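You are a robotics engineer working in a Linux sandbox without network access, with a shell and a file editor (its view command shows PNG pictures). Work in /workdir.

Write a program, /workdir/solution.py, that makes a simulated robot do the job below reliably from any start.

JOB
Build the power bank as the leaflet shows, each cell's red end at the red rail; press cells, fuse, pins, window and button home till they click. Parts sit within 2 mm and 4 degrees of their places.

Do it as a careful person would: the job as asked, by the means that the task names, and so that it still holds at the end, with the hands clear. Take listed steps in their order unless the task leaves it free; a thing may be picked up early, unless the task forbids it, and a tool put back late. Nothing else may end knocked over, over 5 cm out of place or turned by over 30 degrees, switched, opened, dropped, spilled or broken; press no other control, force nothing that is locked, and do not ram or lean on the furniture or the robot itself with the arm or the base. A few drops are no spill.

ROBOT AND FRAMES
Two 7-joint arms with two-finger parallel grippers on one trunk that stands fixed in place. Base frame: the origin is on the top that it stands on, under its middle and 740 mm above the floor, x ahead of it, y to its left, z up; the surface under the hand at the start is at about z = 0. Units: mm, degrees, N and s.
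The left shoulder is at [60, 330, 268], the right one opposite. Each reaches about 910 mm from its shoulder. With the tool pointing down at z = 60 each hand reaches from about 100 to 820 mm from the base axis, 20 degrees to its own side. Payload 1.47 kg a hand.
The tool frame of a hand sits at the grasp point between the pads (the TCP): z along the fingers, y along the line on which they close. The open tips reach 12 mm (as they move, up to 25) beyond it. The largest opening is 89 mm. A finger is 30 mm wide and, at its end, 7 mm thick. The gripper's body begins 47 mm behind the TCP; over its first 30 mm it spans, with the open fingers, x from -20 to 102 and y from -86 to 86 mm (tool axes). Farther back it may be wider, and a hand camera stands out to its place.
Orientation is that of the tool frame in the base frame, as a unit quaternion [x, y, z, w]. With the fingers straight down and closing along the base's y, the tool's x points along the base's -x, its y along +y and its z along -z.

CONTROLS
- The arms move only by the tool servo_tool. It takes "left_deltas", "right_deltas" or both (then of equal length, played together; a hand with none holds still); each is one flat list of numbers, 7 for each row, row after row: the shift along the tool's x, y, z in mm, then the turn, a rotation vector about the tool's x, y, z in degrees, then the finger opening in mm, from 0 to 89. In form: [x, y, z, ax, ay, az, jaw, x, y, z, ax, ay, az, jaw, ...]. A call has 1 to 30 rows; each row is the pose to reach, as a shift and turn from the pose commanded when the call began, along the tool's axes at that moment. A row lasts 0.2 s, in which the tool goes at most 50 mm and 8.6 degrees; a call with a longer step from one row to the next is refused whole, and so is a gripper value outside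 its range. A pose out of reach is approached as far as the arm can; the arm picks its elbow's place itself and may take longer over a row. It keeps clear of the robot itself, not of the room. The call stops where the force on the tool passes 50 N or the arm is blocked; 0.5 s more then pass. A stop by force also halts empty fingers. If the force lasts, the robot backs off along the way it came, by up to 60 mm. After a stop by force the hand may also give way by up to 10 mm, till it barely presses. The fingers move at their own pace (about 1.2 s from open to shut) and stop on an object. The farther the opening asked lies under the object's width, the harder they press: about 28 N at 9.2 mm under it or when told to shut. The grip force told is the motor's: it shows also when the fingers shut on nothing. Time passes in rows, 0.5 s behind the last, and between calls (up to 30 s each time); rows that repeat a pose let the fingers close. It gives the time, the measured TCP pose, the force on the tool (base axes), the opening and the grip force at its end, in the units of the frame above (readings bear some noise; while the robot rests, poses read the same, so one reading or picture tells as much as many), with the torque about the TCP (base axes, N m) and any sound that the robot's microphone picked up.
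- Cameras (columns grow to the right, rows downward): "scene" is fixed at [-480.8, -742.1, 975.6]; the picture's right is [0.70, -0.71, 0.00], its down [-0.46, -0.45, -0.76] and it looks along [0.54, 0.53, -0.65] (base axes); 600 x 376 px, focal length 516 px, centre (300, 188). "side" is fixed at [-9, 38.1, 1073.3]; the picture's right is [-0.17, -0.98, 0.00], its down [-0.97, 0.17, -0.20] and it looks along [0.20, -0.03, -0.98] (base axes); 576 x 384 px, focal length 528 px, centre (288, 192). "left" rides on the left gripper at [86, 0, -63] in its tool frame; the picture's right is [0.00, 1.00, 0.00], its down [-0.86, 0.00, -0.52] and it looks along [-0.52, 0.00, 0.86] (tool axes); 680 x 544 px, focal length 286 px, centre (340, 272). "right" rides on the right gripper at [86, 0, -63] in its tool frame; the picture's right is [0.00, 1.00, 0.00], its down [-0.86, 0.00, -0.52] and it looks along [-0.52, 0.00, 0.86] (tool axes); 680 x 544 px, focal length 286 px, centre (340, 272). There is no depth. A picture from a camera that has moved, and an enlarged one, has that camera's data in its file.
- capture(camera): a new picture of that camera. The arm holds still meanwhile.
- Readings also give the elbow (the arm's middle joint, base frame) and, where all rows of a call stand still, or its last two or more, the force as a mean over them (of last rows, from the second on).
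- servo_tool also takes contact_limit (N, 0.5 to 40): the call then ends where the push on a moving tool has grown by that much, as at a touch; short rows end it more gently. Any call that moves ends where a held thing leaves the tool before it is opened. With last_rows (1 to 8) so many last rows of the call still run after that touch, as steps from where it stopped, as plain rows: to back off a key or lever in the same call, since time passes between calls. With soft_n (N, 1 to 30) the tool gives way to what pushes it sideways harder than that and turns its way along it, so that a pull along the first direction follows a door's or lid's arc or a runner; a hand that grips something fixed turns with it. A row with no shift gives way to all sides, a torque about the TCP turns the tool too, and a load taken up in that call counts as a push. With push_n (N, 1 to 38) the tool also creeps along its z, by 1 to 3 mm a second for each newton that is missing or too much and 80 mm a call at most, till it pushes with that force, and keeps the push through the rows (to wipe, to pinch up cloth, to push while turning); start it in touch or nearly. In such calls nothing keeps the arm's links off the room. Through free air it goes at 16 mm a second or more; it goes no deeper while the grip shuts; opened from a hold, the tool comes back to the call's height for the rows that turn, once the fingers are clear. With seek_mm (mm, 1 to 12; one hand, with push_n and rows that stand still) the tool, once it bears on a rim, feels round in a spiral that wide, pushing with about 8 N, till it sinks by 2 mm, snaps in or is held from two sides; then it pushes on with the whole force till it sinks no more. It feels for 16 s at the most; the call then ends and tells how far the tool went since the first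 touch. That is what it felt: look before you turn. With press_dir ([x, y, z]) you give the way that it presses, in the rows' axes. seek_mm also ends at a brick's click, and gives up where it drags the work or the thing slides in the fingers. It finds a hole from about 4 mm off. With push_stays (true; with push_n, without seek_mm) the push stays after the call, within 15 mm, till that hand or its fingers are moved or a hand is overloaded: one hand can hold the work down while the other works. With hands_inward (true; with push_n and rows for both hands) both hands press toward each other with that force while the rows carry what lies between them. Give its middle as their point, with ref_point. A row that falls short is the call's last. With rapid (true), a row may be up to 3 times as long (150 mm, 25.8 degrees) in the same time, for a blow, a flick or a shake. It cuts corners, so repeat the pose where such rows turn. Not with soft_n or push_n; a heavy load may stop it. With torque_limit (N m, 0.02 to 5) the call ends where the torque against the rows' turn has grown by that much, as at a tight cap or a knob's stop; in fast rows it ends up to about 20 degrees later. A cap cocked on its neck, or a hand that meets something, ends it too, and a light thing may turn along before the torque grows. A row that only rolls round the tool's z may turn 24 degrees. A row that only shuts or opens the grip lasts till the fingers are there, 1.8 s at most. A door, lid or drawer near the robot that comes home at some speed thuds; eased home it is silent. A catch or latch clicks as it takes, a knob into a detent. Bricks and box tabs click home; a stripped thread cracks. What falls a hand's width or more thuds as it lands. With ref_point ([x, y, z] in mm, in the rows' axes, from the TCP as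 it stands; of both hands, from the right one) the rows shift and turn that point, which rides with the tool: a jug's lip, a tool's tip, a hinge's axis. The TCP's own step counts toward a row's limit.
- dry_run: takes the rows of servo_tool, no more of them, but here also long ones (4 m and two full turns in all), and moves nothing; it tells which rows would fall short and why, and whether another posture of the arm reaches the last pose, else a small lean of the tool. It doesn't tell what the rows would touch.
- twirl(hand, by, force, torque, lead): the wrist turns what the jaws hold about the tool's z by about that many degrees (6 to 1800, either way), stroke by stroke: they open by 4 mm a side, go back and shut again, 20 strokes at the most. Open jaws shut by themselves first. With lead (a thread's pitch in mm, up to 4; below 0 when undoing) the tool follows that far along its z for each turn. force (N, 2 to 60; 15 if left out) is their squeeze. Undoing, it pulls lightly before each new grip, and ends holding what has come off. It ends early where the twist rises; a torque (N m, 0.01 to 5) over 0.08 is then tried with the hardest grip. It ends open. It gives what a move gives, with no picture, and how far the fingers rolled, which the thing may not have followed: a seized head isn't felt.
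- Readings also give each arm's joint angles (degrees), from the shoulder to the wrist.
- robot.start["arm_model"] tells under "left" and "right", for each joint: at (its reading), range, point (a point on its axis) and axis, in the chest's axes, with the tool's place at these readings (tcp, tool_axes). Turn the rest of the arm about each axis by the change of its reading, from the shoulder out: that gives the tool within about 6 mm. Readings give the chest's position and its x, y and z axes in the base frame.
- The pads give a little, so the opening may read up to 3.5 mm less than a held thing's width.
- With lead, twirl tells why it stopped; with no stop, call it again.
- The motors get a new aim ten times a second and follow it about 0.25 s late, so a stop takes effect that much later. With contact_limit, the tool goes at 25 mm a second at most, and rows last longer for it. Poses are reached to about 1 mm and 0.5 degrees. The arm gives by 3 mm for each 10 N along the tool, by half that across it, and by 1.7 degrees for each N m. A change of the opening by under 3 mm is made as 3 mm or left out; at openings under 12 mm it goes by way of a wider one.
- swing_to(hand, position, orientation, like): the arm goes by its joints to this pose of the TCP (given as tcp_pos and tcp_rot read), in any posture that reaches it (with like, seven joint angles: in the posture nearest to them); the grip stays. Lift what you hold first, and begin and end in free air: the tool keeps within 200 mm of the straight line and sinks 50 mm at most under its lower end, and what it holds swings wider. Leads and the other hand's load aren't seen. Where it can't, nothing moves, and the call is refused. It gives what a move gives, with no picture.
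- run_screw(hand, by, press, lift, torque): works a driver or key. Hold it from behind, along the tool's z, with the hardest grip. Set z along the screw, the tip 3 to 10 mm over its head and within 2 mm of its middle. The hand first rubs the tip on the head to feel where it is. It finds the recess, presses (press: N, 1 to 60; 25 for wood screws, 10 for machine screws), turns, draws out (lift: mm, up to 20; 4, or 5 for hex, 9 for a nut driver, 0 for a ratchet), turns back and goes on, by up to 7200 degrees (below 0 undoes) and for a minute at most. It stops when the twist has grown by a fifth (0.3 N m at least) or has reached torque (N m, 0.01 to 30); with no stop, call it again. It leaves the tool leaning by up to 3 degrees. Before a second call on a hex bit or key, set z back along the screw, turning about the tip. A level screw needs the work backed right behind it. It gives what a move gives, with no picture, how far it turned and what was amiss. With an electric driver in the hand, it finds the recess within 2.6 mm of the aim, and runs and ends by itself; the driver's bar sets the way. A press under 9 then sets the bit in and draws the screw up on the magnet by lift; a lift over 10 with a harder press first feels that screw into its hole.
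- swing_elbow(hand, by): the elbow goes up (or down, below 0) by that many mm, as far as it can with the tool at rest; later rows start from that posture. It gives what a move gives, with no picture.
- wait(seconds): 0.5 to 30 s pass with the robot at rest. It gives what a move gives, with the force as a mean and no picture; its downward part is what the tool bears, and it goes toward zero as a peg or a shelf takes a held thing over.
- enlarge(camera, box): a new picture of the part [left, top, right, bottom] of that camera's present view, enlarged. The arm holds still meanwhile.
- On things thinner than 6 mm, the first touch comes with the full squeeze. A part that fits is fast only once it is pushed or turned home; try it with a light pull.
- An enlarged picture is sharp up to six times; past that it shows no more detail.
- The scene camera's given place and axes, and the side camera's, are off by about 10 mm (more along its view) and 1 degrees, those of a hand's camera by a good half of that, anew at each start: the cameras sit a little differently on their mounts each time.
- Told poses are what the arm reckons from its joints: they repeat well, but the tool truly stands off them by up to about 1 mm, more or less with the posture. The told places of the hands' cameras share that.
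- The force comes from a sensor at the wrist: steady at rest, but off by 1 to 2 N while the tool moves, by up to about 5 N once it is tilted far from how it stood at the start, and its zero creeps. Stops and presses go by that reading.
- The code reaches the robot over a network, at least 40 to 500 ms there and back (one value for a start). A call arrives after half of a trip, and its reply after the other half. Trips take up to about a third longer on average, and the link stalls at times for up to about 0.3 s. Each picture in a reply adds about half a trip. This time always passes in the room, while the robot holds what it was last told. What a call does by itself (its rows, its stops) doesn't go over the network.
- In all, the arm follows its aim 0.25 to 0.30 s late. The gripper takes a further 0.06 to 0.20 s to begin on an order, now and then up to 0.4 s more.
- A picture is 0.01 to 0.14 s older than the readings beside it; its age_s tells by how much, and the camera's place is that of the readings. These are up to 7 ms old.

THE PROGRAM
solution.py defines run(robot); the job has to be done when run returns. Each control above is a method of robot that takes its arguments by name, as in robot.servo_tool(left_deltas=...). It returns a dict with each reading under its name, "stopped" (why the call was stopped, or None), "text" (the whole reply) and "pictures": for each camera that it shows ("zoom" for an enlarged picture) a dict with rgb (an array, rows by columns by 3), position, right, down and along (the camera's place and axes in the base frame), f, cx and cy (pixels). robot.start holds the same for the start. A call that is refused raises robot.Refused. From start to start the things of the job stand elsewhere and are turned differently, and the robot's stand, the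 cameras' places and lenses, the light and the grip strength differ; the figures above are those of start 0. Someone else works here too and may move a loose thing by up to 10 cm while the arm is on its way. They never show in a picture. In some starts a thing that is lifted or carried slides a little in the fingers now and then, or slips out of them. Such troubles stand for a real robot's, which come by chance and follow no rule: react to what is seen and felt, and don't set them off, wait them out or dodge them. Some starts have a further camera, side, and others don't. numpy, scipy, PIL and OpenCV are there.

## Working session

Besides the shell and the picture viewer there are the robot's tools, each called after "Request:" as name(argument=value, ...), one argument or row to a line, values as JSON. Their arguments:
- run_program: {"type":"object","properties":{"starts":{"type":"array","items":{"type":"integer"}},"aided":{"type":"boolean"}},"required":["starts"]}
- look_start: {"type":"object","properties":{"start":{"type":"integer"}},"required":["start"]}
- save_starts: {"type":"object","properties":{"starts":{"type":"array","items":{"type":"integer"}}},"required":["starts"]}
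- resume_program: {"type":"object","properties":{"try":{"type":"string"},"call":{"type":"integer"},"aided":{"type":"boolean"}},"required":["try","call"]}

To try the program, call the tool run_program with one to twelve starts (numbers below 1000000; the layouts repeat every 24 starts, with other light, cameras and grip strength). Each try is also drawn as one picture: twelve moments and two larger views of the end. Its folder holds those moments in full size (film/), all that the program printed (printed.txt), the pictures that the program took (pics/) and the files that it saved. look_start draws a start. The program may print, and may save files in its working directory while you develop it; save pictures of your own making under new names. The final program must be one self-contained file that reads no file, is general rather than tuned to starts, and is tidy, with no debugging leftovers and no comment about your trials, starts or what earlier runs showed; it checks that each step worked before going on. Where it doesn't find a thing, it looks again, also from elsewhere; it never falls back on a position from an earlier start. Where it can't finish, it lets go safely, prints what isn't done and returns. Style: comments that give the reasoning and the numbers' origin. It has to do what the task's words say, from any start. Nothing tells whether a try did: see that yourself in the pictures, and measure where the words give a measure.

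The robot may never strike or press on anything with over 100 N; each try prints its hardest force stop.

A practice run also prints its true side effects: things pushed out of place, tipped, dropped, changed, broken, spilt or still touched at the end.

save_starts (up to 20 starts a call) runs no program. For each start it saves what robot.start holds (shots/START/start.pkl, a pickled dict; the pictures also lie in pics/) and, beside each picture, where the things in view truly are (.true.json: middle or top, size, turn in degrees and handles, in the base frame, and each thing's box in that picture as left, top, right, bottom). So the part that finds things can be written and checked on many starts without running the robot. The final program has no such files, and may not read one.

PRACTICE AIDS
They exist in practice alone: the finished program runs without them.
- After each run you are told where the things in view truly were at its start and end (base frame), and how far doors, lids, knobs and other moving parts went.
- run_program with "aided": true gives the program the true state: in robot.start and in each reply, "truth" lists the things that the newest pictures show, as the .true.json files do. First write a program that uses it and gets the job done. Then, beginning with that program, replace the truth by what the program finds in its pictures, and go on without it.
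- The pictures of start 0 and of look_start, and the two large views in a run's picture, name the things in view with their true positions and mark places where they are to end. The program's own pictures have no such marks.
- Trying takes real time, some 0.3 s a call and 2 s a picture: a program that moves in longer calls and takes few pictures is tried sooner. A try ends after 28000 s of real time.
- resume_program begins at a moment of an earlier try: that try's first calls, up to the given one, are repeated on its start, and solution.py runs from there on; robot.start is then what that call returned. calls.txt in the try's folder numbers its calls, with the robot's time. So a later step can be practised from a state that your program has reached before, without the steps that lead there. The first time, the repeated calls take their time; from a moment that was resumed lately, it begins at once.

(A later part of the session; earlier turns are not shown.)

```bash
cd /workdir; sed -n 1,130p dev/arm.py; cat dev/shapes.py dev/eye.py
```

```text
#IMPORTS
from vis import *
#END

# The room, as the arms' spheres may use it. The left forearm starts almost against the side wall.
SIDE_WALL_Y, BACK_WALL_X = 492.0, 635.0
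SHELF_X, SHELF_Z = 415.0, 640.0
LEAFLET_FOOT_X, LEAFLET_LEAN, LEAFLET_TOP = 412.0, 0.55, 280.0
LEAFLET_Y = (-420.0, 240.0)
FIXTURES = [((0, 0, 0), (0, 0, 60), 52), ((-80, 0, 105), (55, 0, 105), 36), ((-10, 0, 110), (-330, 0, 900), 28),
            ((-300, -70, 900), (-300, 70, 900), 90), ((380, -570, 10), (330, -640, 10), 110)]    # mast, its head, cloth
# Parked, an arm is clear of the work, and its shoulder's bulge is turned away so that the other can reach past its foot.
PARKED = {'left': (115, 40, -120, 130, 10, 55, 0), 'right': (45, -35, -70, 120, -25, 80, 0)}
BERTH = 9.0                                                         # the robot stops this much farther from itself than we do from walls
CLUTTER_TOP = 48.0                                                  # nothing on the table, the built bank too, is higher


class Failed(Exception):
    """A step that didn't work."""


class NoWay(Failed):
    """An arm can't get there."""


class Refusal(Failed):
    """The robot has refused a call, and has not moved."""


def to_segment(points, a, b):
    a, b = np.asarray(a, float), np.asarray(b, float)
    t = np.clip((points - a) @ (b - a) / max((b - a) @ (b - a), 1e-9), 0, 1)
    return np.linalg.norm(points - a - t[..., None] * (b - a), axis=-1)


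class Arm:
    """One arm: what it reads, where it has room, and how it gets there."""

    def __init__(self, rig, name):
        self.rig, self.name = rig, name
        self.chain = Chain(rig.robot.start, name)
        self.other = None
        self.jaw = 89.0
        self.load = []                                              # spheres round what the hand holds, in the tool frame
        self.aim = self.T                                           # the pose last commanded
        self.parked = False
        self.refused = []                                           # the swings that the robot would not make on this trip
        self.random = np.random.default_rng(1)
        self.learn()

    def read(self, what):
        return np.array(self.rig.reply[f'{self.name}_{what}'], float)

    @property
    def T(self):
        return pose(Rotation.from_quat(self.read('tcp_rot')).as_matrix(), self.read('tcp_pos'))

    @property
    def q(self):
        return self.read('joint angles')

    @property
    def gap(self):
        return float(self.read('finger_gap'))

    @property
    def span(self):
        """How wide the fingers stand or are about to."""
        return max(self.jaw, self.gap)

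    def clearance(self, Q, floor=None, other=None, near=False, jaw=None):
        """The least room in mm that each posture leaves. The hand counts against the table only if a floor height is
        given, and not against the other hand if near. other: the other arm's posture, or False to leave it out.
        jaw: the opening, if not the present one."""
        C, r, link = self.chain.spheres(Q, self.span if jaw is None else jaw, self.load)
        x, y, z = C[..., 0], C[..., 1], C[..., 2]
        hand = link >= 7
        leaflet = np.maximum.reduce([(LEAFLET_FOOT_X + LEAFLET_LEAN * z - x) / np.hypot(1, LEAFLET_LEAN),
                                     z - LEAFLET_TOP, LEAFLET_Y[0] - y, y - LEAFLET_Y[1]])
        shelf = np.hypot(np.maximum(SHELF_X - x, 0), np.maximum(SHELF_Z - z, 0))
        table = np.where(hand, 1e3 if floor is None else z - floor + 15, z - 35)
        if floor is None:
            leaflet = np.where(link == 8, 1e3, leaflet + 15 * hand)
        room = [SIDE_WALL_Y - y, BACK_WALL_X - x, leaflet, shelf, table]
        room += [to_segment(C, a, b) - radius for a, b, radius in FIXTURES]
        least = (np.minimum.reduce(room) - r)[:, link > 0].min(axis=1)
        i, j = np.nonzero((link[:, None] - link >= 3) & (link != 5) | (link[:, None] >= 7) & (link == 5))
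        berth = self.rig.berth * (link[j] <= 1)
        least = np.minimum(least, (np.linalg.norm(C[:, i] - C[:, j], axis=2) - r[i] - r[j] - berth).min(axis=1))
        if other is not False:
            D, s, their = self.other.chain.spheres(self.other.q if other is None else other, self.other.span, self.other.load)
            apart = np.sqrt(np.maximum((C ** 2).sum(2)[..., None] + (D[0] ** 2).sum(1) - 2 * C @ D[0].T, 0)) - r[:, None] - s
            apart -= self.rig.berth * ((link[:, None] < 7) | (their < 7))
            if near:
                apart[:, (link[:, None] >= 7) & (their >= 7) & ((link[:, None] == 8) | (their == 8))] = 1e3
            least = np.minimum(least, apart.min(axis=(1, 2)))
        return least

    def strain(self, Q, **how):
        """What speaks against each posture: little room, a joint near its end, a stretched elbow, a straight wrist, or an
        upright upper arm with the elbow's axis across the shoulder's. There the servo would throw the arm about."""
        room = self.clearance(Q, **how)
        slack = np.minimum(Q - self.chain.low, self.chain.high - Q).min(axis=1)
        cost = 3 * np.maximum(40 - room, 0) + 3 * np.maximum(20 - slack, 0) + 2 * np.maximum(35 - Q[:, 3], 0)
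        knot = np.hypot(Q[:, 1], np.abs(Q[:, 2]) - 90)
        cost += 1.5 * np.maximum(20 - Q[:, 5], 0) + 3 * np.maximum(30 - knot, 0)
        return np.where((room > 8) & (Q[:, 5] > 0) & (knot > 15), cost, np.inf)

    def learn(self, n=5000):
        """Gather postures with room all round, with the tool over the table and pointing down or up to 60 degrees off."""
        draw = self.random.uniform
        z = unit(np.column_stack([draw(-1.2, 1.2, (n, 2)) * draw(0, 1, (n, 1)) ** 0.5, -np.ones(n)]))
        T = np.array([frame(x, z, p) for x, z, p in zip(draw(-1, 1, (n, 3)), z, draw((60, -480, 20), (470, 470, 330), (n, 3)))])
        seeds = draw((-90, -70, -120, 50, -170, 0, -90), (140, 80, 120, 170, 170, 140, 90), (n, 7))
        Q, _ = self.chain.solve(T, seeds, rounds=25, margin=10)
        self.known = Q[(np.concatenate([self.clearance(part, other=False) for part in np.array_split(Q, 10)]) > 10) & (Q[:, 5] > 0)]
        self.known[:, 6] = 0

    def seeds(self, poses, n):
        """For each pose n known postures that come near it, with the last joint rolled to suit."""
        _, A, p, R = self.chain.forward(self.known)
        off = np.linalg.norm(poses[:, None, :3, 3] - p, axis=2) + 200 * np.linalg.norm(poses[:, None, :3, 2] - R[:, :, 2], axis=2)
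        near = np.argsort(off * self.random.uniform(1, 1.8, off.shape), axis=1)[:, :n]
        x = np.einsum('knij,ki->knj', R[near], poses[:, :3, 0])
        Q = self.known[near]
        Q[..., 6] = np.degrees(np.arctan2(x[..., 1], x[..., 0])) * np.sign(A[0, 6] @ R[0, :, 2])
        return Q.reshape(-1, 7)

    def postures(self, options, tries=16, start=None, **how):
        """For several runs of poses: the postures at a run's first pose from which the tool can be servoed through the
#IMPORTS
from arm import *
#END

# The things' shapes in mm, measured in close pictures. Each frame is the case's once the part is at its place: x towards
# the fuse holder, y towards the red rail, z up.
SIDES = (-1, 1)
BAYS = -72.05 + 22.2 * np.arange(6)
CORNERS = [(96.5 * a, 28.0 * b) for a in SIDES for b in SIDES]


def mark(x, y, z, colour, weight=1.0):
    """A patch or an opening in a level face."""
    return box(x, y, (z, z + 0.04), colour, weight=weight)


def hole(radius, at, z, colour='edge', weight=1.0):
    return rod(radius, (z, z + 0.04), colour, at=at, weight=weight)


CASE = ([box((-86, 86), (-41, 41), (0, 3)), box((-84.6, 51.5), (33.2, 37.6), (3, 18), 'red', bevel=0.5),
         box((-84.6, 51.5), (-37.6, -33.2), (3, 18), bevel=0.5), box((81.4, 84.6), (-36, 36), (3, 14), bevel=0.5),
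         box((52, 54.2), (-35.5, 35.8), (3, 9)), box((55, 81), (2.7, 13.3), (3, 10.9)),
         box((55, 81), (2.7, 13.3), (10.9, 11), 'white', corner=1), mark((60.5, 75.5), (7.07, 8.93), 11, 'edge')]
        + [box((54.2, 81.4), y, (3, 9)) for y in ((-35.5, -33.5), (-0.2, 1.8), (13.9, 15.9), (33.8, 35.8))]
        + [box((86 * a, 104 * a), (-41, 41), (0, 12), 'grey', bevel=0.3, corner=3) for a in SIDES]
        + [box((-86, 86), (38 * a, 41 * a), (0, 12), 'grey', bevel=0.3, weight=0.3) for a in SIDES]
        + [hole(2.87, at, 12, 'black') for at in CORNERS]
        + [box((x - 1.5, x + 1.5), (-33.2, 33.2), (3, 12), bevel=0.4) for x in np.r_[BAYS - 11.1, BAYS[-1] + 11.1]]
        + [box((x - 1.4, x + 1.4), (y - 1.4, y + 1.4), (12, 25)) for x in (-83.15, 50.05) for y in (-27.9, -12.1, 12.1, 27.9)]
        + [mark((x - a, x + a), (y - b, y + b), 3, 'white') for x in BAYS
           for y, a, b in ((21.85, 5.93, 1.33), (21.85, 1.33, 5.93), (-18.5, 3.28, 1.55))])
LID = ([box((-87.9, 87.9), (-41, 41), (0, 18), 'grey', bevel=0.5, corner=3),
        box((-47.6, 7.6), (-6.5, 6.5), (17, 27.3), 'edge', bevel=0.8, corner=1.5),
        mark((60, 75.9), (-25.75, -9.8), 18, 'edge', 2), hole(3.2, (67.9, 18.05), 18, weight=2)]
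       + [box((84 * a, 104 * a), (-41, 41), (0, 3.5), 'grey', bevel=0.3, corner=3) for a in SIDES]
       + [hole(3.3, at, 3.5) for at in CORNERS])
BOARD = ([box((-13, 13), (-16, 16), (0, 8.9), 'pcb', bevel=0.3), box((-9, 9), (-8, 6), (8, 15), 'black', bevel=0.2),
          box((-12, -4), (8, 15.8), (8, 15.1), 'grey', bevel=0.7)]
         + [box((0.75 * a, 12.2 * a), (-15.9, -8.1), (8, 15), 'metal', bevel=0.15) for a in SIDES])
TORCH = [box((-13, 13), (-8, 7), (0, 15), 'edge', bevel=0.9), box((-9.5, 9.5), (6, 8), (2, 14.8), 'edge', bevel=0.6, weight=0.5),
         box((-9, 9), (3, 7.8), (14.7, 15.05), 'yellow', weight=2)]
FUSE = ([box((-9.4, 9.4), (-2.6, 2.6), (0, 12.15), 'yellow', bevel=0.55)]
        + [box((2.1 * a, 7.1 * a), (-0.3, 0.3), (-6.35, 0.5), 'edge', weight=1.5) for a in SIDES])
CELL = [rod(9, (-32.2, 22.2), 'green', (0.7, 0)), rod(9, (22.2, 32.2), 'red', (0, 0.7), weight=1.5)]
PAD = [box((-67, 67), (-6, 6), (0, 4.9)), box((-66.8, 66.8), (-5.8, 5.8), (4.9, 5), 'white', longest=30)]    # its flanks lie in the shade
PIN = [rod(6.8, (0, 13.05), 'orange', (0, 1.3)), rod(2.5, (-12, 1), 'orange', (1, 0), weight=1.5)]
WINDOW = [box((-11.9, 11.9), (-11.9, 11.9), (0, 6.3), 'metal', bevel=0.7), mark((-8.9, 8.9), (-8.9, 8.9), 6.5, 'glass', 2),
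          box((-7.6, 7.6), (-7.6, 7.6), (-3, 0.5))]
BUTTON = [rod(7.4, (0, 7.9), 'red', (0, 1)), rod(2.95, (-5, 1), 'red', (1.1, 0), weight=1.5), hole(6.4, (0, 0), 7.9, weight=0.5)]


def tray(a, b):
    """A tray with these half sides: its floor is 4 mm high, its rim 9."""
    return ([box((-a, a), (-b, b), (0, 4), corner=6)]
            + [box((s * (a - 3), s * a), (5 - b, b - 5), (0, 9), 'edge', weight=0.3) for s in SIDES]
            + [box((5 - a, a - 5), (s * (b - 3), s * b), (0, 9), 'edge', weight=0.3) for s in SIDES])


def stand(x, y, a, b, top):
    """A white stand on a tray; only its top is bright enough to go by."""
    return [box((x - a, x + a), (y - b, y + b), (4, top - 0.1)), box((x - a, x + a), (y - b, y + b), (top - 0.1, top), 'white', corner=min(a, b) / 4)]


PARTS_TRAY = tray(115, 125) + sum([stand(-71.5, -45 + 45 * k, 10, 10, 16) for k in range(4)]
                                  + [stand(-71.5, -90, 13, 13, 9), stand(-19.5, -90, 12, 12, 9), stand(-19.5, -35, 12, 12, 12)]
                                  + [stand(55.5 + 22 * a, -89 + 36 * k + 9 * b, 4, 1.5, 9) for k in range(6) for a in SIDES for b in SIDES], [])
LID_TRAY = tray(113, 112) + sum([stand(x, 40 * a, 12, 3, 11) for x in (-75, -30) for a in SIDES], [])
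ARM_FEET = [([rod(66, (0, 14)), rod(52, (0, 90))], shift(60, 330 * a)) for a in SIDES] + [([rod(60, (0, 90))], np.eye(4))]    # and the mast's


def slope(z, front, depth, colour=None):
    """A piece of the leaflet, which is 420 mm wide and leans back from its foot at x = 0."""
    return Solid([(front + LEAFLET_LEAN * h + d, y, h) for h in z for d in (0, depth) for y in (-210, 210)], colour)


LEAFLET_FOOT = [slope((0, 60), 0, 1, 'white'), slope((50, 90), -2, 1)]           # the second hides the first one's upper edge
LEAFLET = [slope((0, 160), -1.5, 30)]


def tongue(half, y, z, corner):
    """A black plate whose two corners at the far end are rounded."""
    rim = [(half - corner + corner * np.cos(a), z[1] - corner + corner * np.sin(a)) for a in np.linspace(0, np.pi / 2, 4)]
    return Solid(np.array([(s * x, v, w) for x, w in [*rim, (half, z[0])] for s in SIDES for v in y]), 'black')


@functools.lru_cache(None)
def fingers(gap):
    """The fingers at this opening, in the tool frame: pad, plate, rib and the linkage behind them."""
    tip, half = tip_reach(gap), gap / 2 + 0.15
    return [solid for a in SIDES for solid in (
        tongue(14.7, (a * half, a * (half + 3)), (tip - 37.5, tip - 1.2), 2.9),
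        tongue(16, (a * (half + 2), a * (half + 6.9)), (tip - 39.8, tip), 3.8),
        tongue(7.8, (a * (half + 6), a * (half + 13.9)), (tip - 45, tip - 7.9), 5.5),
        box((-17, 19), (a * (half + 2), a * (half + 24)), (tip - 75, tip - 37)))]
#IMPORTS
from shapes import *
#END

BEFORE_WALL = {'left': (459, 369, 272), 'right': (305, -572, 329)}
ON_TABLE = stiffness((10, 10, 0.3), (0.02, 0.02, 10))


def told_camera(shot):
    axes = np.array([shot['right'], shot['down'], shot['along']]).T
    return pose(Rotation.from_matrix(axes).as_matrix(), shot['position'])


class Hand(Arm):
    """An arm with its camera."""

    def __init__(self, rig, name):
        super().__init__(rig, name)
        self.lens = rig.robot.start['pictures'][name]
        self.told_mount = self.mount = inv(self.T) @ told_camera(self.lens)
        self.finger_pictures = []

    def develop(self, shot):
        # the camera's axes are told with more digits than the tool's quaternion
        tool = pose((told_camera(shot) @ inv(self.told_mount))[:3, :3], self.T[:3, 3])
        screens = [(fingers(round(hand.gap, 1)), T) for hand, T in ((self, tool), (self.other, self.other.T))]
        pic = Picture(shot, tool @ self.mount, screens)
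        pic.tool = tool
        keep(self, shot, pic)  #DEV
        return pic

    def enlarged(self, box):
        return self.rig.call('enlarge', camera=self.name, box=[int(round(v)) for v in box])['pictures']['zoom']

    def picture(self, points=None):
        """A picture of the whole view, or enlarged (up to six times) to just hold these points."""
        if points is None:
            return self.develop(self.rig.call('capture', camera=self.name)['pictures'][self.name])
        size = np.array(self.lens['rgb'].shape[1::-1])
        c = apply(inv(self.T @ self.mount), points)
        pixels = np.clip((self.lens['cx'], self.lens['cy']) + self.lens['f'] * c[:, :2] / np.maximum(c[:, 2:], 1), 0, size)
        low, high = pixels.min(axis=0), pixels.max(axis=0)
        half = size / 2 * np.clip(((high - low) / size).max(), 1 / 6, 1)
        middle = np.clip((low + high) / 2, half, size - half)
        return self.develop(self.enlarged([*(middle - half), *(middle + half)]))

    def panorama(self):
        """The whole view at twice the detail, from four enlarged quarters."""
        h, w = self.lens['rgb'].shape[:2]
        tiles = [[self.enlarged([u, v, u + w / 2, v + h / 2]) for u in (0, w / 2)] for v in (0, h / 2)]
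        return self.develop({**tiles[0][0], 'rgb': np.vstack([np.hstack([tile['rgb'] for tile in row]) for row in tiles])})

    def facing(self, point, far, yaw, tilt, above=0.2):
        """The tool pose from which the camera sees the point from that far, above the fingers in its picture."""
        axes = down(yaw, tilt)
        return pose(axes, np.asarray(point, float) - axes @ apply(self.mount, far * unit((0, -above, 1))))

    def go_to_any(self, poses):
        """Go to the one of these poses that is easiest to reach."""
        self.other.park()
        if not self.load:
            self.rise()
            self.open_wide()
        _, run, _ = self.postures([[T] for T in poses], tries=8, floor=CLUTTER_TOP)
        self.travel_any([[poses[k]] for k in dict.fromkeys(run)][:3])

    def find_fingers(self):
        """Place the camera by the two finger tips, seen against the bare wall ahead."""
        self.other.park()
        self.travel([pose(down(0, -38), BEFORE_WALL[self.name])])
        for jaw in (89, 20):
            self.set_jaw(jaw)
            solids = fingers(round(self.gap, 1))
            if jaw == 89:
                pic = self.picture()
                pic.screens = []
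                cube = np.array([(x, y, z) for x, y, _ in lattice(14, 2) for z in range(-14, 15, 2)]) @ pic.tool[:3, :3].T
                T = match(solids, [pic.tool], [pic], cube, blur=1.5)[0][1]
                self.mount = inv(T) @ pic.T
            tips = [s.points for s in solids[1::4]]
            for points in tips if jaw == 89 else [np.vstack(tips)]:
                pic = self.picture(apply(self.T, np.vstack([points + d for d in (-6, 6)])))
                pic.screens, pic.solids = [], solids
                self.finger_pictures.append(pic)
        self.calibrate()

    def calibrate(self, case=None, pics=()):
        """Fit the camera's place on the hand to the finger pictures and, with the case's pose, to pictures of the case."""
        case = first = np.eye(4) if case is None else case
        prior = np.zeros((12, 12))
        prior[:6, :6], prior[6:, 6:] = stiffness(8, 0.7), ON_TABLE                # the cameras sit off by about that much
        views = self.finger_pictures + list(pics)
        slack = np.zeros((len(views), 6))
        for reach in (3, 2, 1.5, 1, 0.7, 0.7):
            terms = []
            for pic, own in zip(views, slack):
                pic.T = pic.tool @ self.mount
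                on_case = pic in pics
                T = moved(case, own) if on_case else pic.tool
                A, offset, weight, _ = edge_terms(pic, CASE if on_case else pic.solids, T, reach)
                R = pic.T[:3, :3]
                by_mount = -A @ np.block([[R, np.cross(R.T, T[:3, 3] - pic.eye).T], [np.zeros((3, 3)), R]])
                terms.append((np.hstack([by_mount, A * on_case]), A * on_case, offset, weight))
            drift = np.r_[offset_of(inv(self.told_mount) @ self.mount, np.eye(4)), offset_of(case, first)]
            step, own = solve_edges(terms, prior, drift, slack, reach / 2)
            self.mount, case, slack = self.mount @ moved(np.eye(4), step[:6]), moved(case, step[6:]), slack + own
        for pic in views:
            pic.T = pic.tool @ self.mount
        print(self.name, 'mount', (self.mount - self.told_mount)[:3, 3], np.degrees(drift[3:6]), 'slack', slack[:, :3].std(0))  #DEV
        return case
```

```bash
cd /workdir; cat dev/find.py
```

```text
#IMPORTS
from eye import *
#END

UP, DOWN = (0, 0, 1), (0, 0, -1)
FLANKS = [(1, 0, 0), (-1, 0, 0), (0, 1, 0), (0, -1, 0)]


def resting(up):
    """The orientation of a thing that turns this side of it up."""
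    return frame(EX if abs(unit(up)[0]) < 0.9 else EY, up)[:3, :3].T


class Thing:
    """A thing on the table or in a hand. It is found by cues: a colour, the least and most length and the least
    width of its patch, and that patch's middle on the thing. ups: the sides that it may turn up. period: the turn about
    its z axis after which it looks the same; 0 if it is round. levels: how high its lowest point may lie."""

    def __init__(self, name, solids, cues, ups=(UP,), period=360, levels=(0, 4)):
        self.name, self.solids, self.cues, self.ups, self.period, self.levels = name, solids, cues, ups, period, levels
        self.points = np.vstack([s.points for s in solids])
        self.middle = (self.points.min(axis=0) + self.points.max(axis=0)) / 2
        self.radius = np.linalg.norm(self.points - self.middle, axis=1).max()
        self.skin = np.vstack([np.linspace(*ends, int(np.linalg.norm(ends[1] - ends[0]) / 3) + 2) for s in solids for ends in s.ends])
        self.big = self.radius > 100
        self.hand = self.local = None
        self.tries = 0                                              # how often a hand has set out for it

    @property
    def T(self):
        return self.local if self.hand is None else self.hand.T @ self.local

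    @property
    def place(self):
        return apply(self.T, self.middle)

    def put(self, T, hand=None):
        """Note its pose (None if it is lost), and the hand that holds it."""
        self.hand, self.local = hand, T if hand is None else inv(hand.T) @ T

    def leeway(self, height=0.7):
        return stiffness((10, 10, height), (0.1, 0.1, 10) if self.big else (4, 4, 10) if self.radius > 25 else 12)

    def levelled(self, T, level):
        """The pose nearest to T in which it rests squarely on a level face at that height."""
        up, k = T[2, :3], np.abs(T[2, :3]).argmax()
        side = np.eye(3)[k] * np.sign(up[k]) if self.period or k == 2 else unit(up * (1, 1, 0))
        flat = pose(T[:3, :3] @ Rotation.align_vectors([up], [side])[0].as_matrix(), apply(T, self.middle)) @ shift(*-self.middle)
        return shift(z=level - apply(flat, self.points)[:, 2].min()) @ flat

    def judge(self, T, pics, prior, known, reaches=(3, 2, 1.2, 0.8, 0.5)):
        """The pose near T that close pictures show, as (merit, pose). The merit counts sharp edges and right colours alike."""
        T, share = fit(self.solids, T, pics, prior, reaches, known)
        return (share + agreement(pics, self.solids, T, blur=0.6, screens=known)[0]) / 2, T

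    def locate(self, pics, spot, point, known, radius, angle=None):
        """Its best pose with that spot of it within radius of the point, as (agreement, pose). angle: that of its sides."""
        found = []
        for up in self.ups:
            period = (self.period or 1) if up in (UP, DOWN) else 360
            yaws = np.arange(0, period, min(20, 280 / self.radius))
            if angle is not None:
                yaws = [angle + a + d for a in range(0, period, 90) for d in (-2, 0, 2)]
            poses = [pose(turn(EZ, yaw) @ resting(up), point) @ shift(*-np.asarray(spot, float)) for yaw in yaws]
            poses = [shift(z=-apply(T, self.points)[:, 2].min()) @ T for T in poses]
            found += match(self.solids, poses, pics, lattice(radius, max(1.5, radius / 6), self.levels), max(1.6, radius / 8))[:1]
        best = max(score for score, _ in found)
        poses = [fit(self.solids, T, pics, self.leeway(), screens=known)[0] for score, T in found if score > max(0.15, 0.7 * best)]
        return max([(agreement(pics, self.solids, T, blur=0.6, screens=known)[0], T) for T in poses] or [(0, None)], key=lambda f: f[0])

    def candidates(self, pics, known, tumbled=False):
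        """Poses at which the pictures may show this thing, as (agreement, pose)."""
        found = []
        for colour, shortest, longest, thin, spot in self.cues:
            alike = [(solids, T) for solids, T in known if solids not in (LID_TRAY, PARTS_TRAY) and any(s.colour == colour for s in solids)]
            height, tried = np.mean(self.levels) + (spot[2] if self.big else 7), []
            for middle, length, angle in patches(pics, colour, height, alike, thin):
                if shortest < length < longest and all(np.linalg.norm(middle - p) > 6 for p in tried):
                    tried.append(middle)
                    long = self.radius > 50
                    found.append(self.locate(best_views(pics, middle), spot, middle, known, 15 if long else 7.5, angle if long else None))
        return found


def best_views(pics, point, n=3):
    """The pictures that show this point, the steepest first."""
    showing = [pic for pic in pics if pic.inside(pic.project(point)) and np.isinf(depth_to(pic.screens, pic.eye, np.array([point - pic.eye]))[0])]
    return sorted(showing or pics, key=lambda pic: -unit(pic.eye - point)[2])[:n]


def all_things():
    """The things, in the order in which they are looked for: what is found explains its patches away."""
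    rolling = [UP, (0, 1, 0.35), (0, 1, 0), (0, 1, -0.35), DOWN]
    return ([Thing('case', CASE, [('red', 70, 160, 1, (-16.5, 35.4, 18)), ('grey', 170, 250, 21, (0, 0, 12))], levels=(0,)),
             Thing('parts tray', PARTS_TRAY, [('blue', 200, 300, 3, (0, 0, 4))], levels=(0,)),
             Thing('lid tray', LID_TRAY, [('blue', 200, 300, 3, (0, 0, 4))], levels=(0,)),
             Thing('lid', LID, [('grey', 150, 240, 21, (0, 0, 18))])]
            + [Thing('pad', PAD, [('white', 100, 160, 7, (0, 0, 5))], period=180, levels=(0, 4, 11)) for _ in range(2)]
            + [Thing('cell', CELL, [('red', 10, 45, 3, (0, 0, 27))], [(0, 1, -0.17), (0, 1, 0), (0, 1, 0.17)], 0, (0, 5)) for _ in range(6)]
            + [Thing('pin', PIN, [('orange', 8, 45, 5, (0, 0, 6))], rolling, 0) for _ in range(4)]
            + [Thing('button', BUTTON, [('red', 8, 30, 5, (0, 0, 4))], rolling, 0),
               Thing('torch', TORCH, [('yellow', 8, 30, 1, (0, 6.5, 14))]),
               Thing('fuse', FUSE, [('yellow', 8, 35, 3, (0, 0, 6))], [UP, (0, 1, 0), DOWN, (1, 0, 0)], 180, (0, 4, 5.6)),
               Thing('board', BOARD, [('black', 8, 50, 5, (0, 0, 13)), ('pcb', 15, 50, 1, (0, 3, 8))]),
               Thing('window', WINDOW, [('black', 10, 35, 7, (0, 0, 6)), ('glass', 10, 35, 7, (0, 0, 6))], period=90, levels=(0, 4, 6))])


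GOOD = 0.6                                                          # the merit of a part that is plainly at the pose tried
SURE = 0.4                                                          # things agree by 0.5 to 0.9, look-alikes by less
SPOTS = (('right', (260, -300)), ('left', (240, -20)), ('left', (260, 170)), ('left', (250, 340)))     # these cover the table


class Bench:
    """The robot, and what it knows of the things on the table."""

    def __init__(self, robot):
        self.rig = Rig(robot, Hand)
        self.things = all_things()
        self.case, *self.trays = self.things[:3]
        self.leaflet, self.leaflet_score = shift(420, -90), 0.0
        self.doubts = []                                            # (name, place) where a closer look has not borne a find out
        self.random = np.random.default_rng(2)

    def known(self, *but):
        return [(thing.solids, thing.T) for thing in self.things if thing.local is not None and thing not in but]

    def level_at(self, point):
        """The height of the table or the tray's floor under this point."""
        floors = [(tray.solids[0], apply(inv(tray.T), point)) for tray in self.trays if tray.local is not None]
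        return max([floor.high[2] for floor, at in floors if (np.abs(at[:2]) < floor.high[:2]).all()], default=0)

    def overlook(self, hand, spot, stray=0.0):
        """A panorama of the table round this spot, from a viewpoint that strays by about so many mm."""
        point = np.array([*(spot + self.random.normal(0, stray, 2)), 0])
        yaws = self.random.permutation(12)[:4 if stray else 12] * 30
        hand.go_to_any([hand.facing(point, 270, yaw, tilt, 0.1) for yaw in yaws for tilt in (15, 25)])
        pic = hand.panorama()
        pic.screens += [(thing.solids, thing.T) for thing in self.things if thing.hand]
        return pic

    def calibrate(self):
        """Find each camera's place on its hand, by its own fingers and by the case seen from all round."""
        hands = self.rig.right, self.rig.left
        for hand in hands:
            hand.find_fingers()
        for stray in (0, 30, 60, 60):
            self.search([self.overlook(hands[0], (220, -80), stray)], [self.case])
            if self.case.T is not None:
                break
        else:
            raise Failed('the case is nowhere to be seen')
        for hand in hands:
            pics = []
            for yaw in range(0, 360, 90):
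                with contextlib.suppress(NoWay):
                    hand.go_to_any([hand.facing(self.case.T[:3, 3], 190, yaw + d, tilt) for d in (-30, 0, 30) for tilt in (-10, 0, 10)])
                    pics.append(hand.picture(apply(self.case.T, self.case.points * 1.1)))
            self.case.put(hand.calibrate(self.case.T, pics))

    def possible(self, thing, T):
        """Whether a thing can be there: not inside another, and not in the leaflet, which shows pictures of them all."""
        place = apply(T, thing.middle)
        x, y, _ = apply(inv(self.leaflet), place)
        if x > 0 and abs(y) < 210 + 0.3 * x:
            return False
        if thing.big:
            return thing not in self.trays or all(t.local is None or np.linalg.norm(place - t.place) > 60 for t in self.trays)
        return gaps(apply(T, [[thing.solids[0].middle]]), self.known(thing, *self.trays) + ARM_FEET, 5).min() > 0.8

    def doubted(self, thing, T):
        """How often a thing of this kind was sought in vain at that pose."""
        return sum(name == thing.name and np.linalg.norm(apply(T, thing.middle) - place) < 12 for name, place in self.doubts)

    def find_leaflet(self, pics):
        """Place the leaflet by its white lower edge. It stands across the back of the table, turned by up to 6 degrees."""
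        poses = [shift(420, -90) @ spin(EZ, a) for a in np.arange(-7, 7.1, 0.5)]
        shifts = np.array([(x, y, 0) for x in np.arange(-30, 31, 1.5) for y in range(-135, 136, 3)])
        score, T = match(LEAFLET_FOOT, poses, pics, shifts, 1.5)[0]
        print('leaflet', round(score, 2), T[:2, 3])  #DEV
        if score > self.leaflet_score:
            self.leaflet, self.leaflet_score = T, score

    def search(self, pics, things, wanted=None):
        """Look in the pictures for those of these things that are lost; harder for those of the wanted name."""
        for name in dict.fromkeys(thing.name for thing in things if thing.local is None):
            lost = [thing for thing in things if thing.name == name and thing.local is None]
            found = [(score, T) for score, T in lost[0].candidates(pics, self.known(), name == wanted) if T is not None]
            for score, T in sorted(((score - 0.12 * self.doubted(lost[0], T), T) for score, T in found), key=lambda f: -f[0]):
                if lost and score > SURE * (0.7 if lost[0] in self.trays or name == wanted else 1) and self.possible(lost[0], T):
                    print('found', name, round(score, 2), apply(T, lost[0].middle))  #DEV
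                    lost.pop().put(T)
                    continue
                print('  not', name, round(score, 2), T is not None and T[:3, 3]) if score > 0.3 else 0  #DEV

    def survey(self, stray=0.0, wanted=None):
        """Look over the whole table: forget what is no longer at its place, and find what is lost."""
        TAG[0] = 'sur'  #DEV
        pics = []
        for name, spot in SPOTS:
            for hand in sorted(self.rig.arms, key=lambda hand: (bool(hand.load), hand.name != name)):
                with contextlib.suppress(NoWay):
                    pics.append(self.overlook(hand, spot, stray))
                    break
        if self.leaflet_score < SURE:
            self.find_leaflet(pics)
        for thing in self.things:
            if thing.local is not None and thing.hand is None:
                views = best_views(pics, thing.place)
                T = fit(thing.solids, thing.T, views, thing.leeway(), screens=self.known(thing))[0]
                if agreement(views, thing.solids, T, blur=0.6, screens=self.known(thing))[0] < 0.75 * SURE:
                    print('gone', thing.name, thing.place)  #DEV
                    thing.put(None)
        self.search(pics, self.things, wanted)

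    def close_ups(self, place, reach):
        """Two close pictures of what lies within reach of this place, from sides at least 30 degrees apart."""
        hands, pics = sorted(self.rig.arms, key=lambda hand: hand.chain.side * (-170 - place[1])), []
        for hand, ranges in [(hand, ranges) for hand in hands for ranges in ((130, 160), (200, 250))]:
            views = [hand.facing(place, far + reach, yaw, tilt, 0.1) for yaw in range(0, 360, 30)
                     for far, tilt in ((ranges[0], 0), (ranges[0], 25), (ranges[1], 45), (ranges[1], -15))]
            with contextlib.suppress(NoWay):
                while len(pics) < 2:
                    hand.go_to_any([T for T in views if all(unit((T @ hand.mount)[:3, 3] - place) @ unit(pic.eye - place) < 0.86 for pic in pics)])
                    pics.append(hand.picture(around(place[None], reach)))
        if not pics:
            raise NoWay('no camera gets there')
        return pics

    def settle(self, part, starts, pics):
        """The part's best pose in these close pictures, from these rough ones, as (merit, pose). Pictures tell the height
        and the tilt far less well than the rest, so a pose in which it rests flat on a known level has a head start."""
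        known, found = self.known(part), []
        for T in starts:
            merit, free = part.judge(T, pics, part.leeway(2), known)
            sunk = -min(apply(free, part.points)[:, 2].min(), gaps(apply(free, part.points)[None], known, 3).min())
            found.append((merit - 0.1 * (len(pics) < 2) - 0.04 * max(sunk - 1, 0), free))
        free = max(found, key=lambda f: f[0])[1]
        on_tray = self.level_at(apply(free, part.middle)) > 0
        for level in [level for level in part.levels if (level > 0) == on_tray]:
            poses = [part.levelled(T, level) for T in (free, starts[0])]
            for T in (*poses, match(part.solids, poses, pics, lattice(5, 1), 1.2, known)[0][1]):
                merit, T = part.judge(T, pics, stiffness((5, 5, 0.15), (0.05, 0.05, 5)), known)
                found.append((merit + 0.05, T))
        print('settle', part.name, len(pics), [round(f[0], 2) for f in found])  #DEV
        return max(found, key=lambda f: f[0])

    def inspect(self, part):
        """Look at a part closely, and set it and its neighbours right."""
        TAG[0] = 'look_' + part.name  #DEV
        place, reach = part.place, max(part.radius + 10, 42)
        pics = self.close_ups(place, reach)
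        anew = None if part.radius > 50 else part.locate(pics, part.middle, place, self.known(part), 9)[1]
        merit, T = self.settle(part, [T for T in (part.T, anew) if T is not None], pics)
        print('inspect', part.name, round(merit, 2), place, apply(T, part.middle), 'tilt', np.degrees(np.arccos(T[2, 2])).round())  #DEV
        if merit < (SURE if self.doubted(part, part.T) else GOOD):
            self.doubts.append((part.name, place))
            part.put(None)
            raise Failed(f'the {part.name} is not where it was')
        part.put(T)
        for thing in self.things:
            if thing is not part and thing.local is not None and thing.hand is None and np.linalg.norm(thing.place - place) < reach + thing.radius:
                T, share = fit(thing.solids, thing.T, pics, stiffness((2, 2, 0.5), (0.05, 0.05, 0.5) if thing.big else 5), screens=self.known(thing))
                if share > 0.3:
                    thing.put(T)
        return pics
```

```bash
cd /workdir; cat dev/grip.py dev/util.py dev/drive.py
```

```text
#IMPORTS
from find import *
#END

# A grip is the box between the two pads in the part's frame, the axis along which they close, and a cost.
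Grip = namedtuple('Grip', 'x y z axis cost')
# homes: where the part goes in the case. The heights count from there: at entry it first meets the case, under sunk it
# is surely on its way in, and from drop it may be let go. force: how hard it is pushed while it is held.
# top: the height of the face on which it is pressed till it clicks; None if it is only laid in.
Fitting = namedtuple('Fitting', 'grips homes entry sunk drop force top')
FITTINGS = {
    'case': Fitting([Grip((-20, 20), (-41, 41), (0, 12), 1, 0)], [], 0, 0, 0, 0, None),
    'board': Fitting([Grip((-12, 12), (-16, 16), (3, 14.5), 1, 0), Grip((-13, 13), (-15, 15), (0, 8.5), 0, 0)],
                     [shift(67.9, -16.85, 3)], 11, 5.2, 3.5, 3, None),
    'torch': Fitting([Grip((-9, 9), (-8, 8), (2, 14.5), 1, 0), Grip((-13, 13), (-7, 6), (0.5, 14.5), 0, 2)],
                     [shift(67.9, 24.9, 3)], 11, 5.2, 3.5, 3, None),
    'fuse': Fitting([Grip((-9, 9), (-2.6, 2.6), (0, 12.1), 1, 0), Grip((-9.4, 9.4), (-2.6, 2.6), (0, 12.1), 0, 0)],
                    [shift(68, 8, 11)], 6.5, 4.5, 3, 15, 12.15),
    'cell': Fitting([Grip((-8.5, 8.5), (-4, 4), (-32.5, 32.5), 2, 0), Grip((0, 0), (-9, 9), (-14, 14), 1, 0)],
                    [frame(EX, EY, (x, 0, 12)) for x in BAYS], 15, 11, 13, 0, 9),
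    'pad': Fitting([Grip((-14, 14), (-6, 6), (0, 5), 1, 0)], [shift(-16.55, 20 * a, 21) for a in SIDES], 4, 2.5, 1.5, 0, None),
    'lid': Fitting([Grip((-30, 7), (-6.5, 6.5), (18, 27), 1, 0)], [shift(0, 0, 12)], 13, 1.5, 0, 4, None),
    'pin': Fitting([Grip((0, 0), (-6.8, 6.8), (0, 12.5), 1, 0), Grip((0, 0), (-2.5, 2.5), (-11.5, 0), 1, 2),
                    Grip((-2, 2), (-1, 1), (-12, 13.05), 2, 8)], [shift(x, y, 15.5) for x, y in CORNERS], 12, 7, 4, 11, 13.05),
    'window': Fitting([Grip((-11, 11), (-11.9, 11.9), (0, 6), 1, 0), Grip((-11.9, 11.9), (-11, 11), (0, 6), 0, 0)],
                      [shift(68, -17.8, 30)], 3, 2, 0, 19, 6.3),
    'button': Fitting([Grip((0, 0), (-7.4, 7.4), (0, 7.5), 1, 0), Grip((0, 0), (-2.95, 2.95), (-5, 0), 1, 2),
                       Grip((-2, 2), (-1, 1), (-5, 7.9), 2, 8)], [shift(67.9, 18.05, 30)], 5, 3.3, 1, 11, 7.9)}
ASIDE = [0] + [a * x for x in (3, 6, 7.5, 9, 10.5, 12, 13.2, 14.3, 15.5, 17, 20) for a in SIDES]     # from the pads' middle

# Grasps that differ only by a shift of the part between the pads: its poses in the tool frame, and their costs.
Grasps = namedtuple('Grasps', 'width local costs')
# Those grasps with the part at one pose: the tool's poses, their costs, and for a home the heights of letting go.
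Way = namedtuple('Way', 'grasps tools costs drops home', defaults=(None, None))


def opening(width):
    """How wide the fingers stand round a part: 3 mm clear on each side, and not under the 12 mm that they reach directly."""
    return max(width + 6.0, 12.5)


@functools.lru_cache(None)
def hand_points(width):
    """Points on the outside of the room that the hand takes up as it closes on that width. They are 4 mm apart, so
    that nothing slips between them."""
    def rim(half, corner, end, back):
        points = [(half - corner + corner * np.cos(a), end - corner + corner * np.sin(a)) for a in (0, np.pi / 4, np.pi / 2)]
        points += [(half, z) for z in np.arange(end - corner - 4, end - back, -4)] + [(x, end) for x in np.arange(1.7, half - corner - 1, 3.5)]
        return [(a * x, z) for x, z in points for a in SIDES]

    tip, shut, wide = tip_reach(width), width / 2, opening(width) / 2
    layers = [(rim(14.7, 2.9, tip - 1.2, 12), [shut + 0.3]), (rim(16, 3.8, tip, 36), np.linspace(shut + 2, wide + 7, 3)),
              (rim(7.8, 5.5, tip - 7.9, 24), [wide + 10.5, wide + 14]), (rim(19, 2, tip - 37, 4), [wide + 12, wide + 24]),
              ([(x, -47) for x in range(-20, 103, 15)], [0, 25]), ([(x, -47) for x in (-20, 0, 20)], [wide + 30, wide + 42]),
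              ([(-42, -80), (-59, -100), (-45, -130), (110, -65)], [0, 15])]
    return np.array([(x, a * y, z) for outline, ys in layers for x, z in outline for y in ys for a in SIDES])


def tightness(gap):
    """The cost of passing something by this gap. Places are known to half a mm, so 3 mm are plenty."""
    return np.where(gap > 0.45, 2 * np.maximum(3 - gap, 0) ** 2, np.inf)


def crowding(tools, width, things):
    """What speaks against the hand closing at each of these poses, among these things on the table."""
    points = hand_points(width) @ tools[:, :3, :3].transpose(0, 2, 1) + tools[:, None, :3, 3]
    cost = tightness(points[..., 2].min(axis=1))
    ok = np.isfinite(cost)
    if ok.any():
        cost[ok] += tightness(gaps(points[ok], things, 3)).sum(axis=0)
    return cost


@functools.lru_cache(None)
def all_grasps(part):
    """The grasps that a part offers: for each grip the approaches all round, 15 degrees apart, the camera on either side."""
    found = []
    for grip in FITTINGS[part.name].grips:
        bounds, across = np.array(grip[:3], float), np.eye(3)[grip.axis]
        width, middle = np.ptp(bounds[grip.axis]), bounds.mean(axis=1)
        bounds[grip.axis] = middle[grip.axis]
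        face = np.unique(np.stack(np.meshgrid(*[np.linspace(a, b, 9) for a, b in bounds]), axis=-1).reshape(-1, 3), axis=0)
        wider = [([s], np.eye(4)) for s in part.solids if np.abs((s.points - middle) @ across).max() > width / 2 + 1]
        tip = tip_reach(width)
        rolls = range(0, 360, 15) if part.period else [0] if grip.axis == 2 else range(0, 181, 15)
        for roll, side in [(roll, side) for roll in rolls for side in SIDES]:
            z = turn(across, roll) @ (EX if grip.axis == 2 else -EZ)
            R = np.array([np.cross(side * across, z), side * across, z]).round(6)
            first = ((face - middle) @ z).min()
            local = np.array([pose(R, (x, 0, tip - 1.2 - bite - first) - R @ middle)
                              for x in ASIDE for bite in (2.3, 3.1, 4, 5, 6.5, 8, 10, 12)])
            x, _, z = np.moveaxis(face @ R.T + local[:, None, :3, 3], 2, 0)
            inside = np.minimum.reduce([14.7 - np.abs(x), tip - 1.2 - z, (11.8 + tip - np.abs(x) - z) / np.sqrt(2)])     # the pad's outline
            bite, covered = inside.max(axis=1), inside > 0
            centre = (x * covered).sum(axis=1) / np.maximum(covered.sum(axis=1), 1)
            lever = np.abs(centre - (R @ part.middle)[0] - local[:, 0, 3])
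            costs = grip.cost + np.where(bite > 1.6, 2 * np.maximum(5 - bite, 0) ** 2, np.inf) + 0.15 * np.abs(centre) + 0.2 * lever + 4 * (1 - covered.mean(axis=1))
            costs += 0.3 * tightness(gaps((hand_points(width) - local[:, None, :3, 3]) @ R, wider, 3)).sum(axis=0)
            ok = np.isfinite(costs)
            if ok.any():
                found.append(Grasps(width, local[ok], costs[ok]))
    return found


def way(grasps, T, things, steepest=50):
    """The grasps on a part at pose T; None if the hand has no room or leans by more than steepest degrees."""
    R = T[:3, :3] @ grasps.local[0, :3, :3].T
    lean, roll = np.degrees(np.arccos(np.clip(-R[2, 2], -1, 1))), np.degrees(np.arcsin(min(abs(R[2, 1]), 1)))
    if lean > steepest or roll > 35:
        return None
    tools = T @ np.linalg.inv(grasps.local)
    costs = grasps.costs + (lean / 15) ** 2 + (roll / 8) ** 2 + crowding(tools, grasps.width, things)
    return Way(grasps, tools, costs) if np.isfinite(costs).any() else None


def pickings(part, choice, things):
    """The ways to take up a part where it lies, by these grasps. A round part is the same at any turn about its axis."""
    poses = [part.T]
    if not part.period:
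        level = frame(EZ if abs(part.T[2, 2]) < 0.95 else EX, part.T[:3, 2], part.T[:3, 3])
        poses = [level @ spin(EZ, a) for a in range(0, 360, 15)]
    return [w for grasps in choice for T in poses if (w := way(grasps, T, things))]


def settings(grasps, base, seat, drop, things, steepest):
    """The way to set a part down at base @ seat by these grasps, each let go as low as the fingers allow, or None."""
    drops, costs = np.linspace(drop, 0, int(np.ceil(drop / 2)) + 1), []
    for height in drops:
        found = way(grasps._replace(costs=0 * grasps.costs), base @ shift(z=height) @ seat, things, steepest)
        if found is None:
            break
        costs.append(found.costs + 1.5 * height)
    if costs:
        return Way(grasps, base @ seat @ np.linalg.inv(grasps.local), np.min(costs, axis=0), drops[np.argmin(costs, axis=0)], seat)
    return None


def placings(part, choice, case, homes, things):
    """The ways to set a part into these homes of the case by these grasps."""
    return [w for grasps in choice for home in homes for angle in range(0, 360, part.period or 30)
            if (w := settings(grasps, case, home @ spin(EZ, angle), FITTINGS[part.name].drop, things, 47))]


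def heights(grasps):
    """How low and how high the finger plates reach along the part's z axis, for each grasp."""
    tip = tip_reach(grasps.width)
    z = (np.array([(x, 0, h) for x in (-16, 16) for h in (tip, tip - 40)]) - grasps.local[:, None, :3, 3]) @ grasps.local[0, :3, 2]
    return z.min(axis=1), z.max(axis=1)


def upright(grasps):
    """Whether these grasps come straight down the part's z axis."""
    return grasps.local[0, 2, 2] < -0.999


def gives(part, grasps):
    """Whether a hand with these grasps leaves the top of a small part to the other: it comes from below, or from the
    side with its camera below."""
    x, _, z = grasps.local[0, :3, 2]
    return part.radius < 25 and (x < -0.985 or z > 0.985)


def sharing(giving, taking):
    """What speaks against each pair of two hands' grasps on one part; the second hand takes it from above."""
    return tightness(heights(taking)[0] - heights(giving)[1][:, None] - 0.2)


def run_to(tool, height=CLUTTER_TOP + 12):
    """The tool's poses for coming down along its axis, from above everything on the table."""
    back = max((height + 8 - apply(tool, (0, 0, 25))[2]) / -tool[2, 2], 20)
    return [tool @ shift(z=-back), tool]


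def touching(point):
    """Tool poses, leaning by up to 45 degrees, in which the lowest spot of the shut fingers is at this point."""
    tips, tools = np.vstack([s.points for s in fingers(0.0)]), []
    for yaw in range(0, 360, 30):
        for tilt, roll in ((0, 0), (20, 0), (-20, 0), (45, 0), (-45, 0), (15, 25), (15, -25), (-15, 25), (-15, -25)):
            R = down(yaw, tilt) @ turn(EX, roll)
            spots = tips @ R.T
            tools.append(pose(R, point - spots[spots[:, 2] < spots[:, 2].min() + 0.05].mean(axis=0)))
    return np.array(tools)


def spheres_round(part):
    """Spheres that cover a held part, in the tool frame."""
    low, high = part.points.min(axis=0), part.points.max(axis=0)
    counts = np.ceil((high - low) / 42).astype(int)
    size = (high - low) / counts
    return [(apply(part.local, low + size * np.add(k, 0.5)), np.linalg.norm(size) / 2) for k in np.ndindex(*counts)]
import pickle,time,builtins,os
np.set_printoptions(precision=2,suppress=True,linewidth=200)
_log=open('log.txt','w')
def print(*a,**k): builtins.print(*a,**k,file=_log,flush=True)
KNOWN=('clock','left_','right_','chest','left joints','right joints')
def brief(r,h,tag=''):
    t=[l for l in r['text'].split('\n') if not l.startswith(KNOWN)]
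    print(tag,round(r['clock'],1),h,r[h+'_tcp_pos'],'F',r[h+'_force'],'gap',r[h+'_finger_gap'],r[h+'_finger_force'],t or '')
_n=[0]; TAG=['']
def keep(hand,shot,pic):
    _n[0]+=1; name=f'p{_n[0]:03d}_{hand.name[0]}_{TAG[0]}'
    d={k:v for k,v in shot.items() if k!='rgb'}; d.update(tool=pic.tool,mount=hand.mount,told=hand.told_mount,gap=hand.gap,oT=hand.other.T,ogap=hand.other.gap,hand=hand.name)
    pickle.dump(d,open(name+'.pkl','wb')); cv2.imwrite(name+'.png',shot['rgb'][...,::-1]); pic.name=name
    if resource.getrusage(0).ru_maxrss>480000: print('MEMORY',resource.getrusage(0).ru_maxrss); os._exit(3)
import resource,signal
signal.alarm(5000); cv2.setNumThreads(1)
SWINGS=[]
def told_truth(job,part,tag):
    tr=job.rig.truth
    if not tr: return
    want={'case':'power bank case','lid':'power bank lid','pad':'cell pad','cell':'round cell','pin':'corner pin','torch':'torch module','fuse':'flat fuse','board':'socket board'}.get(part.name)
    c=[t for t in tr if t['name']==want or want is None and part.name in t['name']]
    if not c: return print('truth',tag,part.name,'none',set(t['name'] for t in tr))
    t=min(c,key=lambda t:np.linalg.norm(part.place-t['centre'])); tool=part.hand.T
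    print('truth',tag,part.name,'off',tool[:3,:3].T@(t['centre']-part.place),'tilt',t['tilt'],round(np.degrees(np.arccos(np.clip(part.T[2,2],-1,1)))),'yaw',t['yaw'],round(np.degrees(np.arctan2(part.T[1,0],part.T[0,0]))),'g',(-tool[2,:3]).round(1))
RESUME = None
STOP = 99
def checkpoint(job):
    k = len(job.seats)
    hands = {h.name: dict(mount=h.mount, told_mount=h.told_mount, jaw=h.jaw, aim=h.aim, parked=h.parked) for h in job.rig.arms}
    start = {k: v for k, v in job.rig.first.items() if k != 'pictures'}
    start['pictures'] = {h: job.rig.first['pictures'][h] for h in hands}
    pickle.dump(dict(start=start, hands=hands, leaflet=(job.leaflet, job.leaflet_score), k=k, calls=job.rig.calls, seats=[(p.name, s) for p, s in job.seats.items()],
                     things=[(t.name, t.local) for t in job.things]), open(f'ck{k}.pkl', 'wb'))
    pickle.dump(SWINGS, open('swings.pkl', 'wb'))
    print(f'==== {k} {(job.missing() + ["end"])[0]} call {job.rig.calls} clock {job.rig.reply["clock"]:.0f} real {time.time() - T0:.0f} cpu {time.process_time():.0f} rss {resource.getrusage(0).ru_maxrss // 1000}')
T0 = time.time()
class Proxy:
    def __init__(s, robot, start): s._r, s.start = robot, start
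    def __getattr__(s, k): return getattr(s._r, k)
def run(robot):
    import traceback
    try:
        if RESUME:
            ck = pickle.loads(RESUME)
            job = Job(Proxy(robot, ck['start']))
            job.rig.first, job.rig.reply, job.rig.calls = ck['start'], robot.start, ck['calls']
            for h in job.rig.arms: h.__dict__.update(ck['hands'][h.name])
            job.leaflet, job.leaflet_score = ck['leaflet']
            for name, s in ck['seats']: job.seat(next(t for t in job.things if t.name == name), s)
            rest = list(job.things)
            for name, T in ck['things']: t = next(t for t in rest if t.name == name); rest.remove(t); t.put(T)
        else:
            job = Job(robot); job.rig.first = robot.start
            job.calibrate(); job.survey()
        while job.missing() and len(job.seats) < STOP:
            checkpoint(job)
            job.fit_next()
        checkpoint(job)
        for h in job.rig.arms: h.park()
    except Exception:
        print(traceback.format_exc()); builtins.print(traceback.format_exc()[-200:])
```

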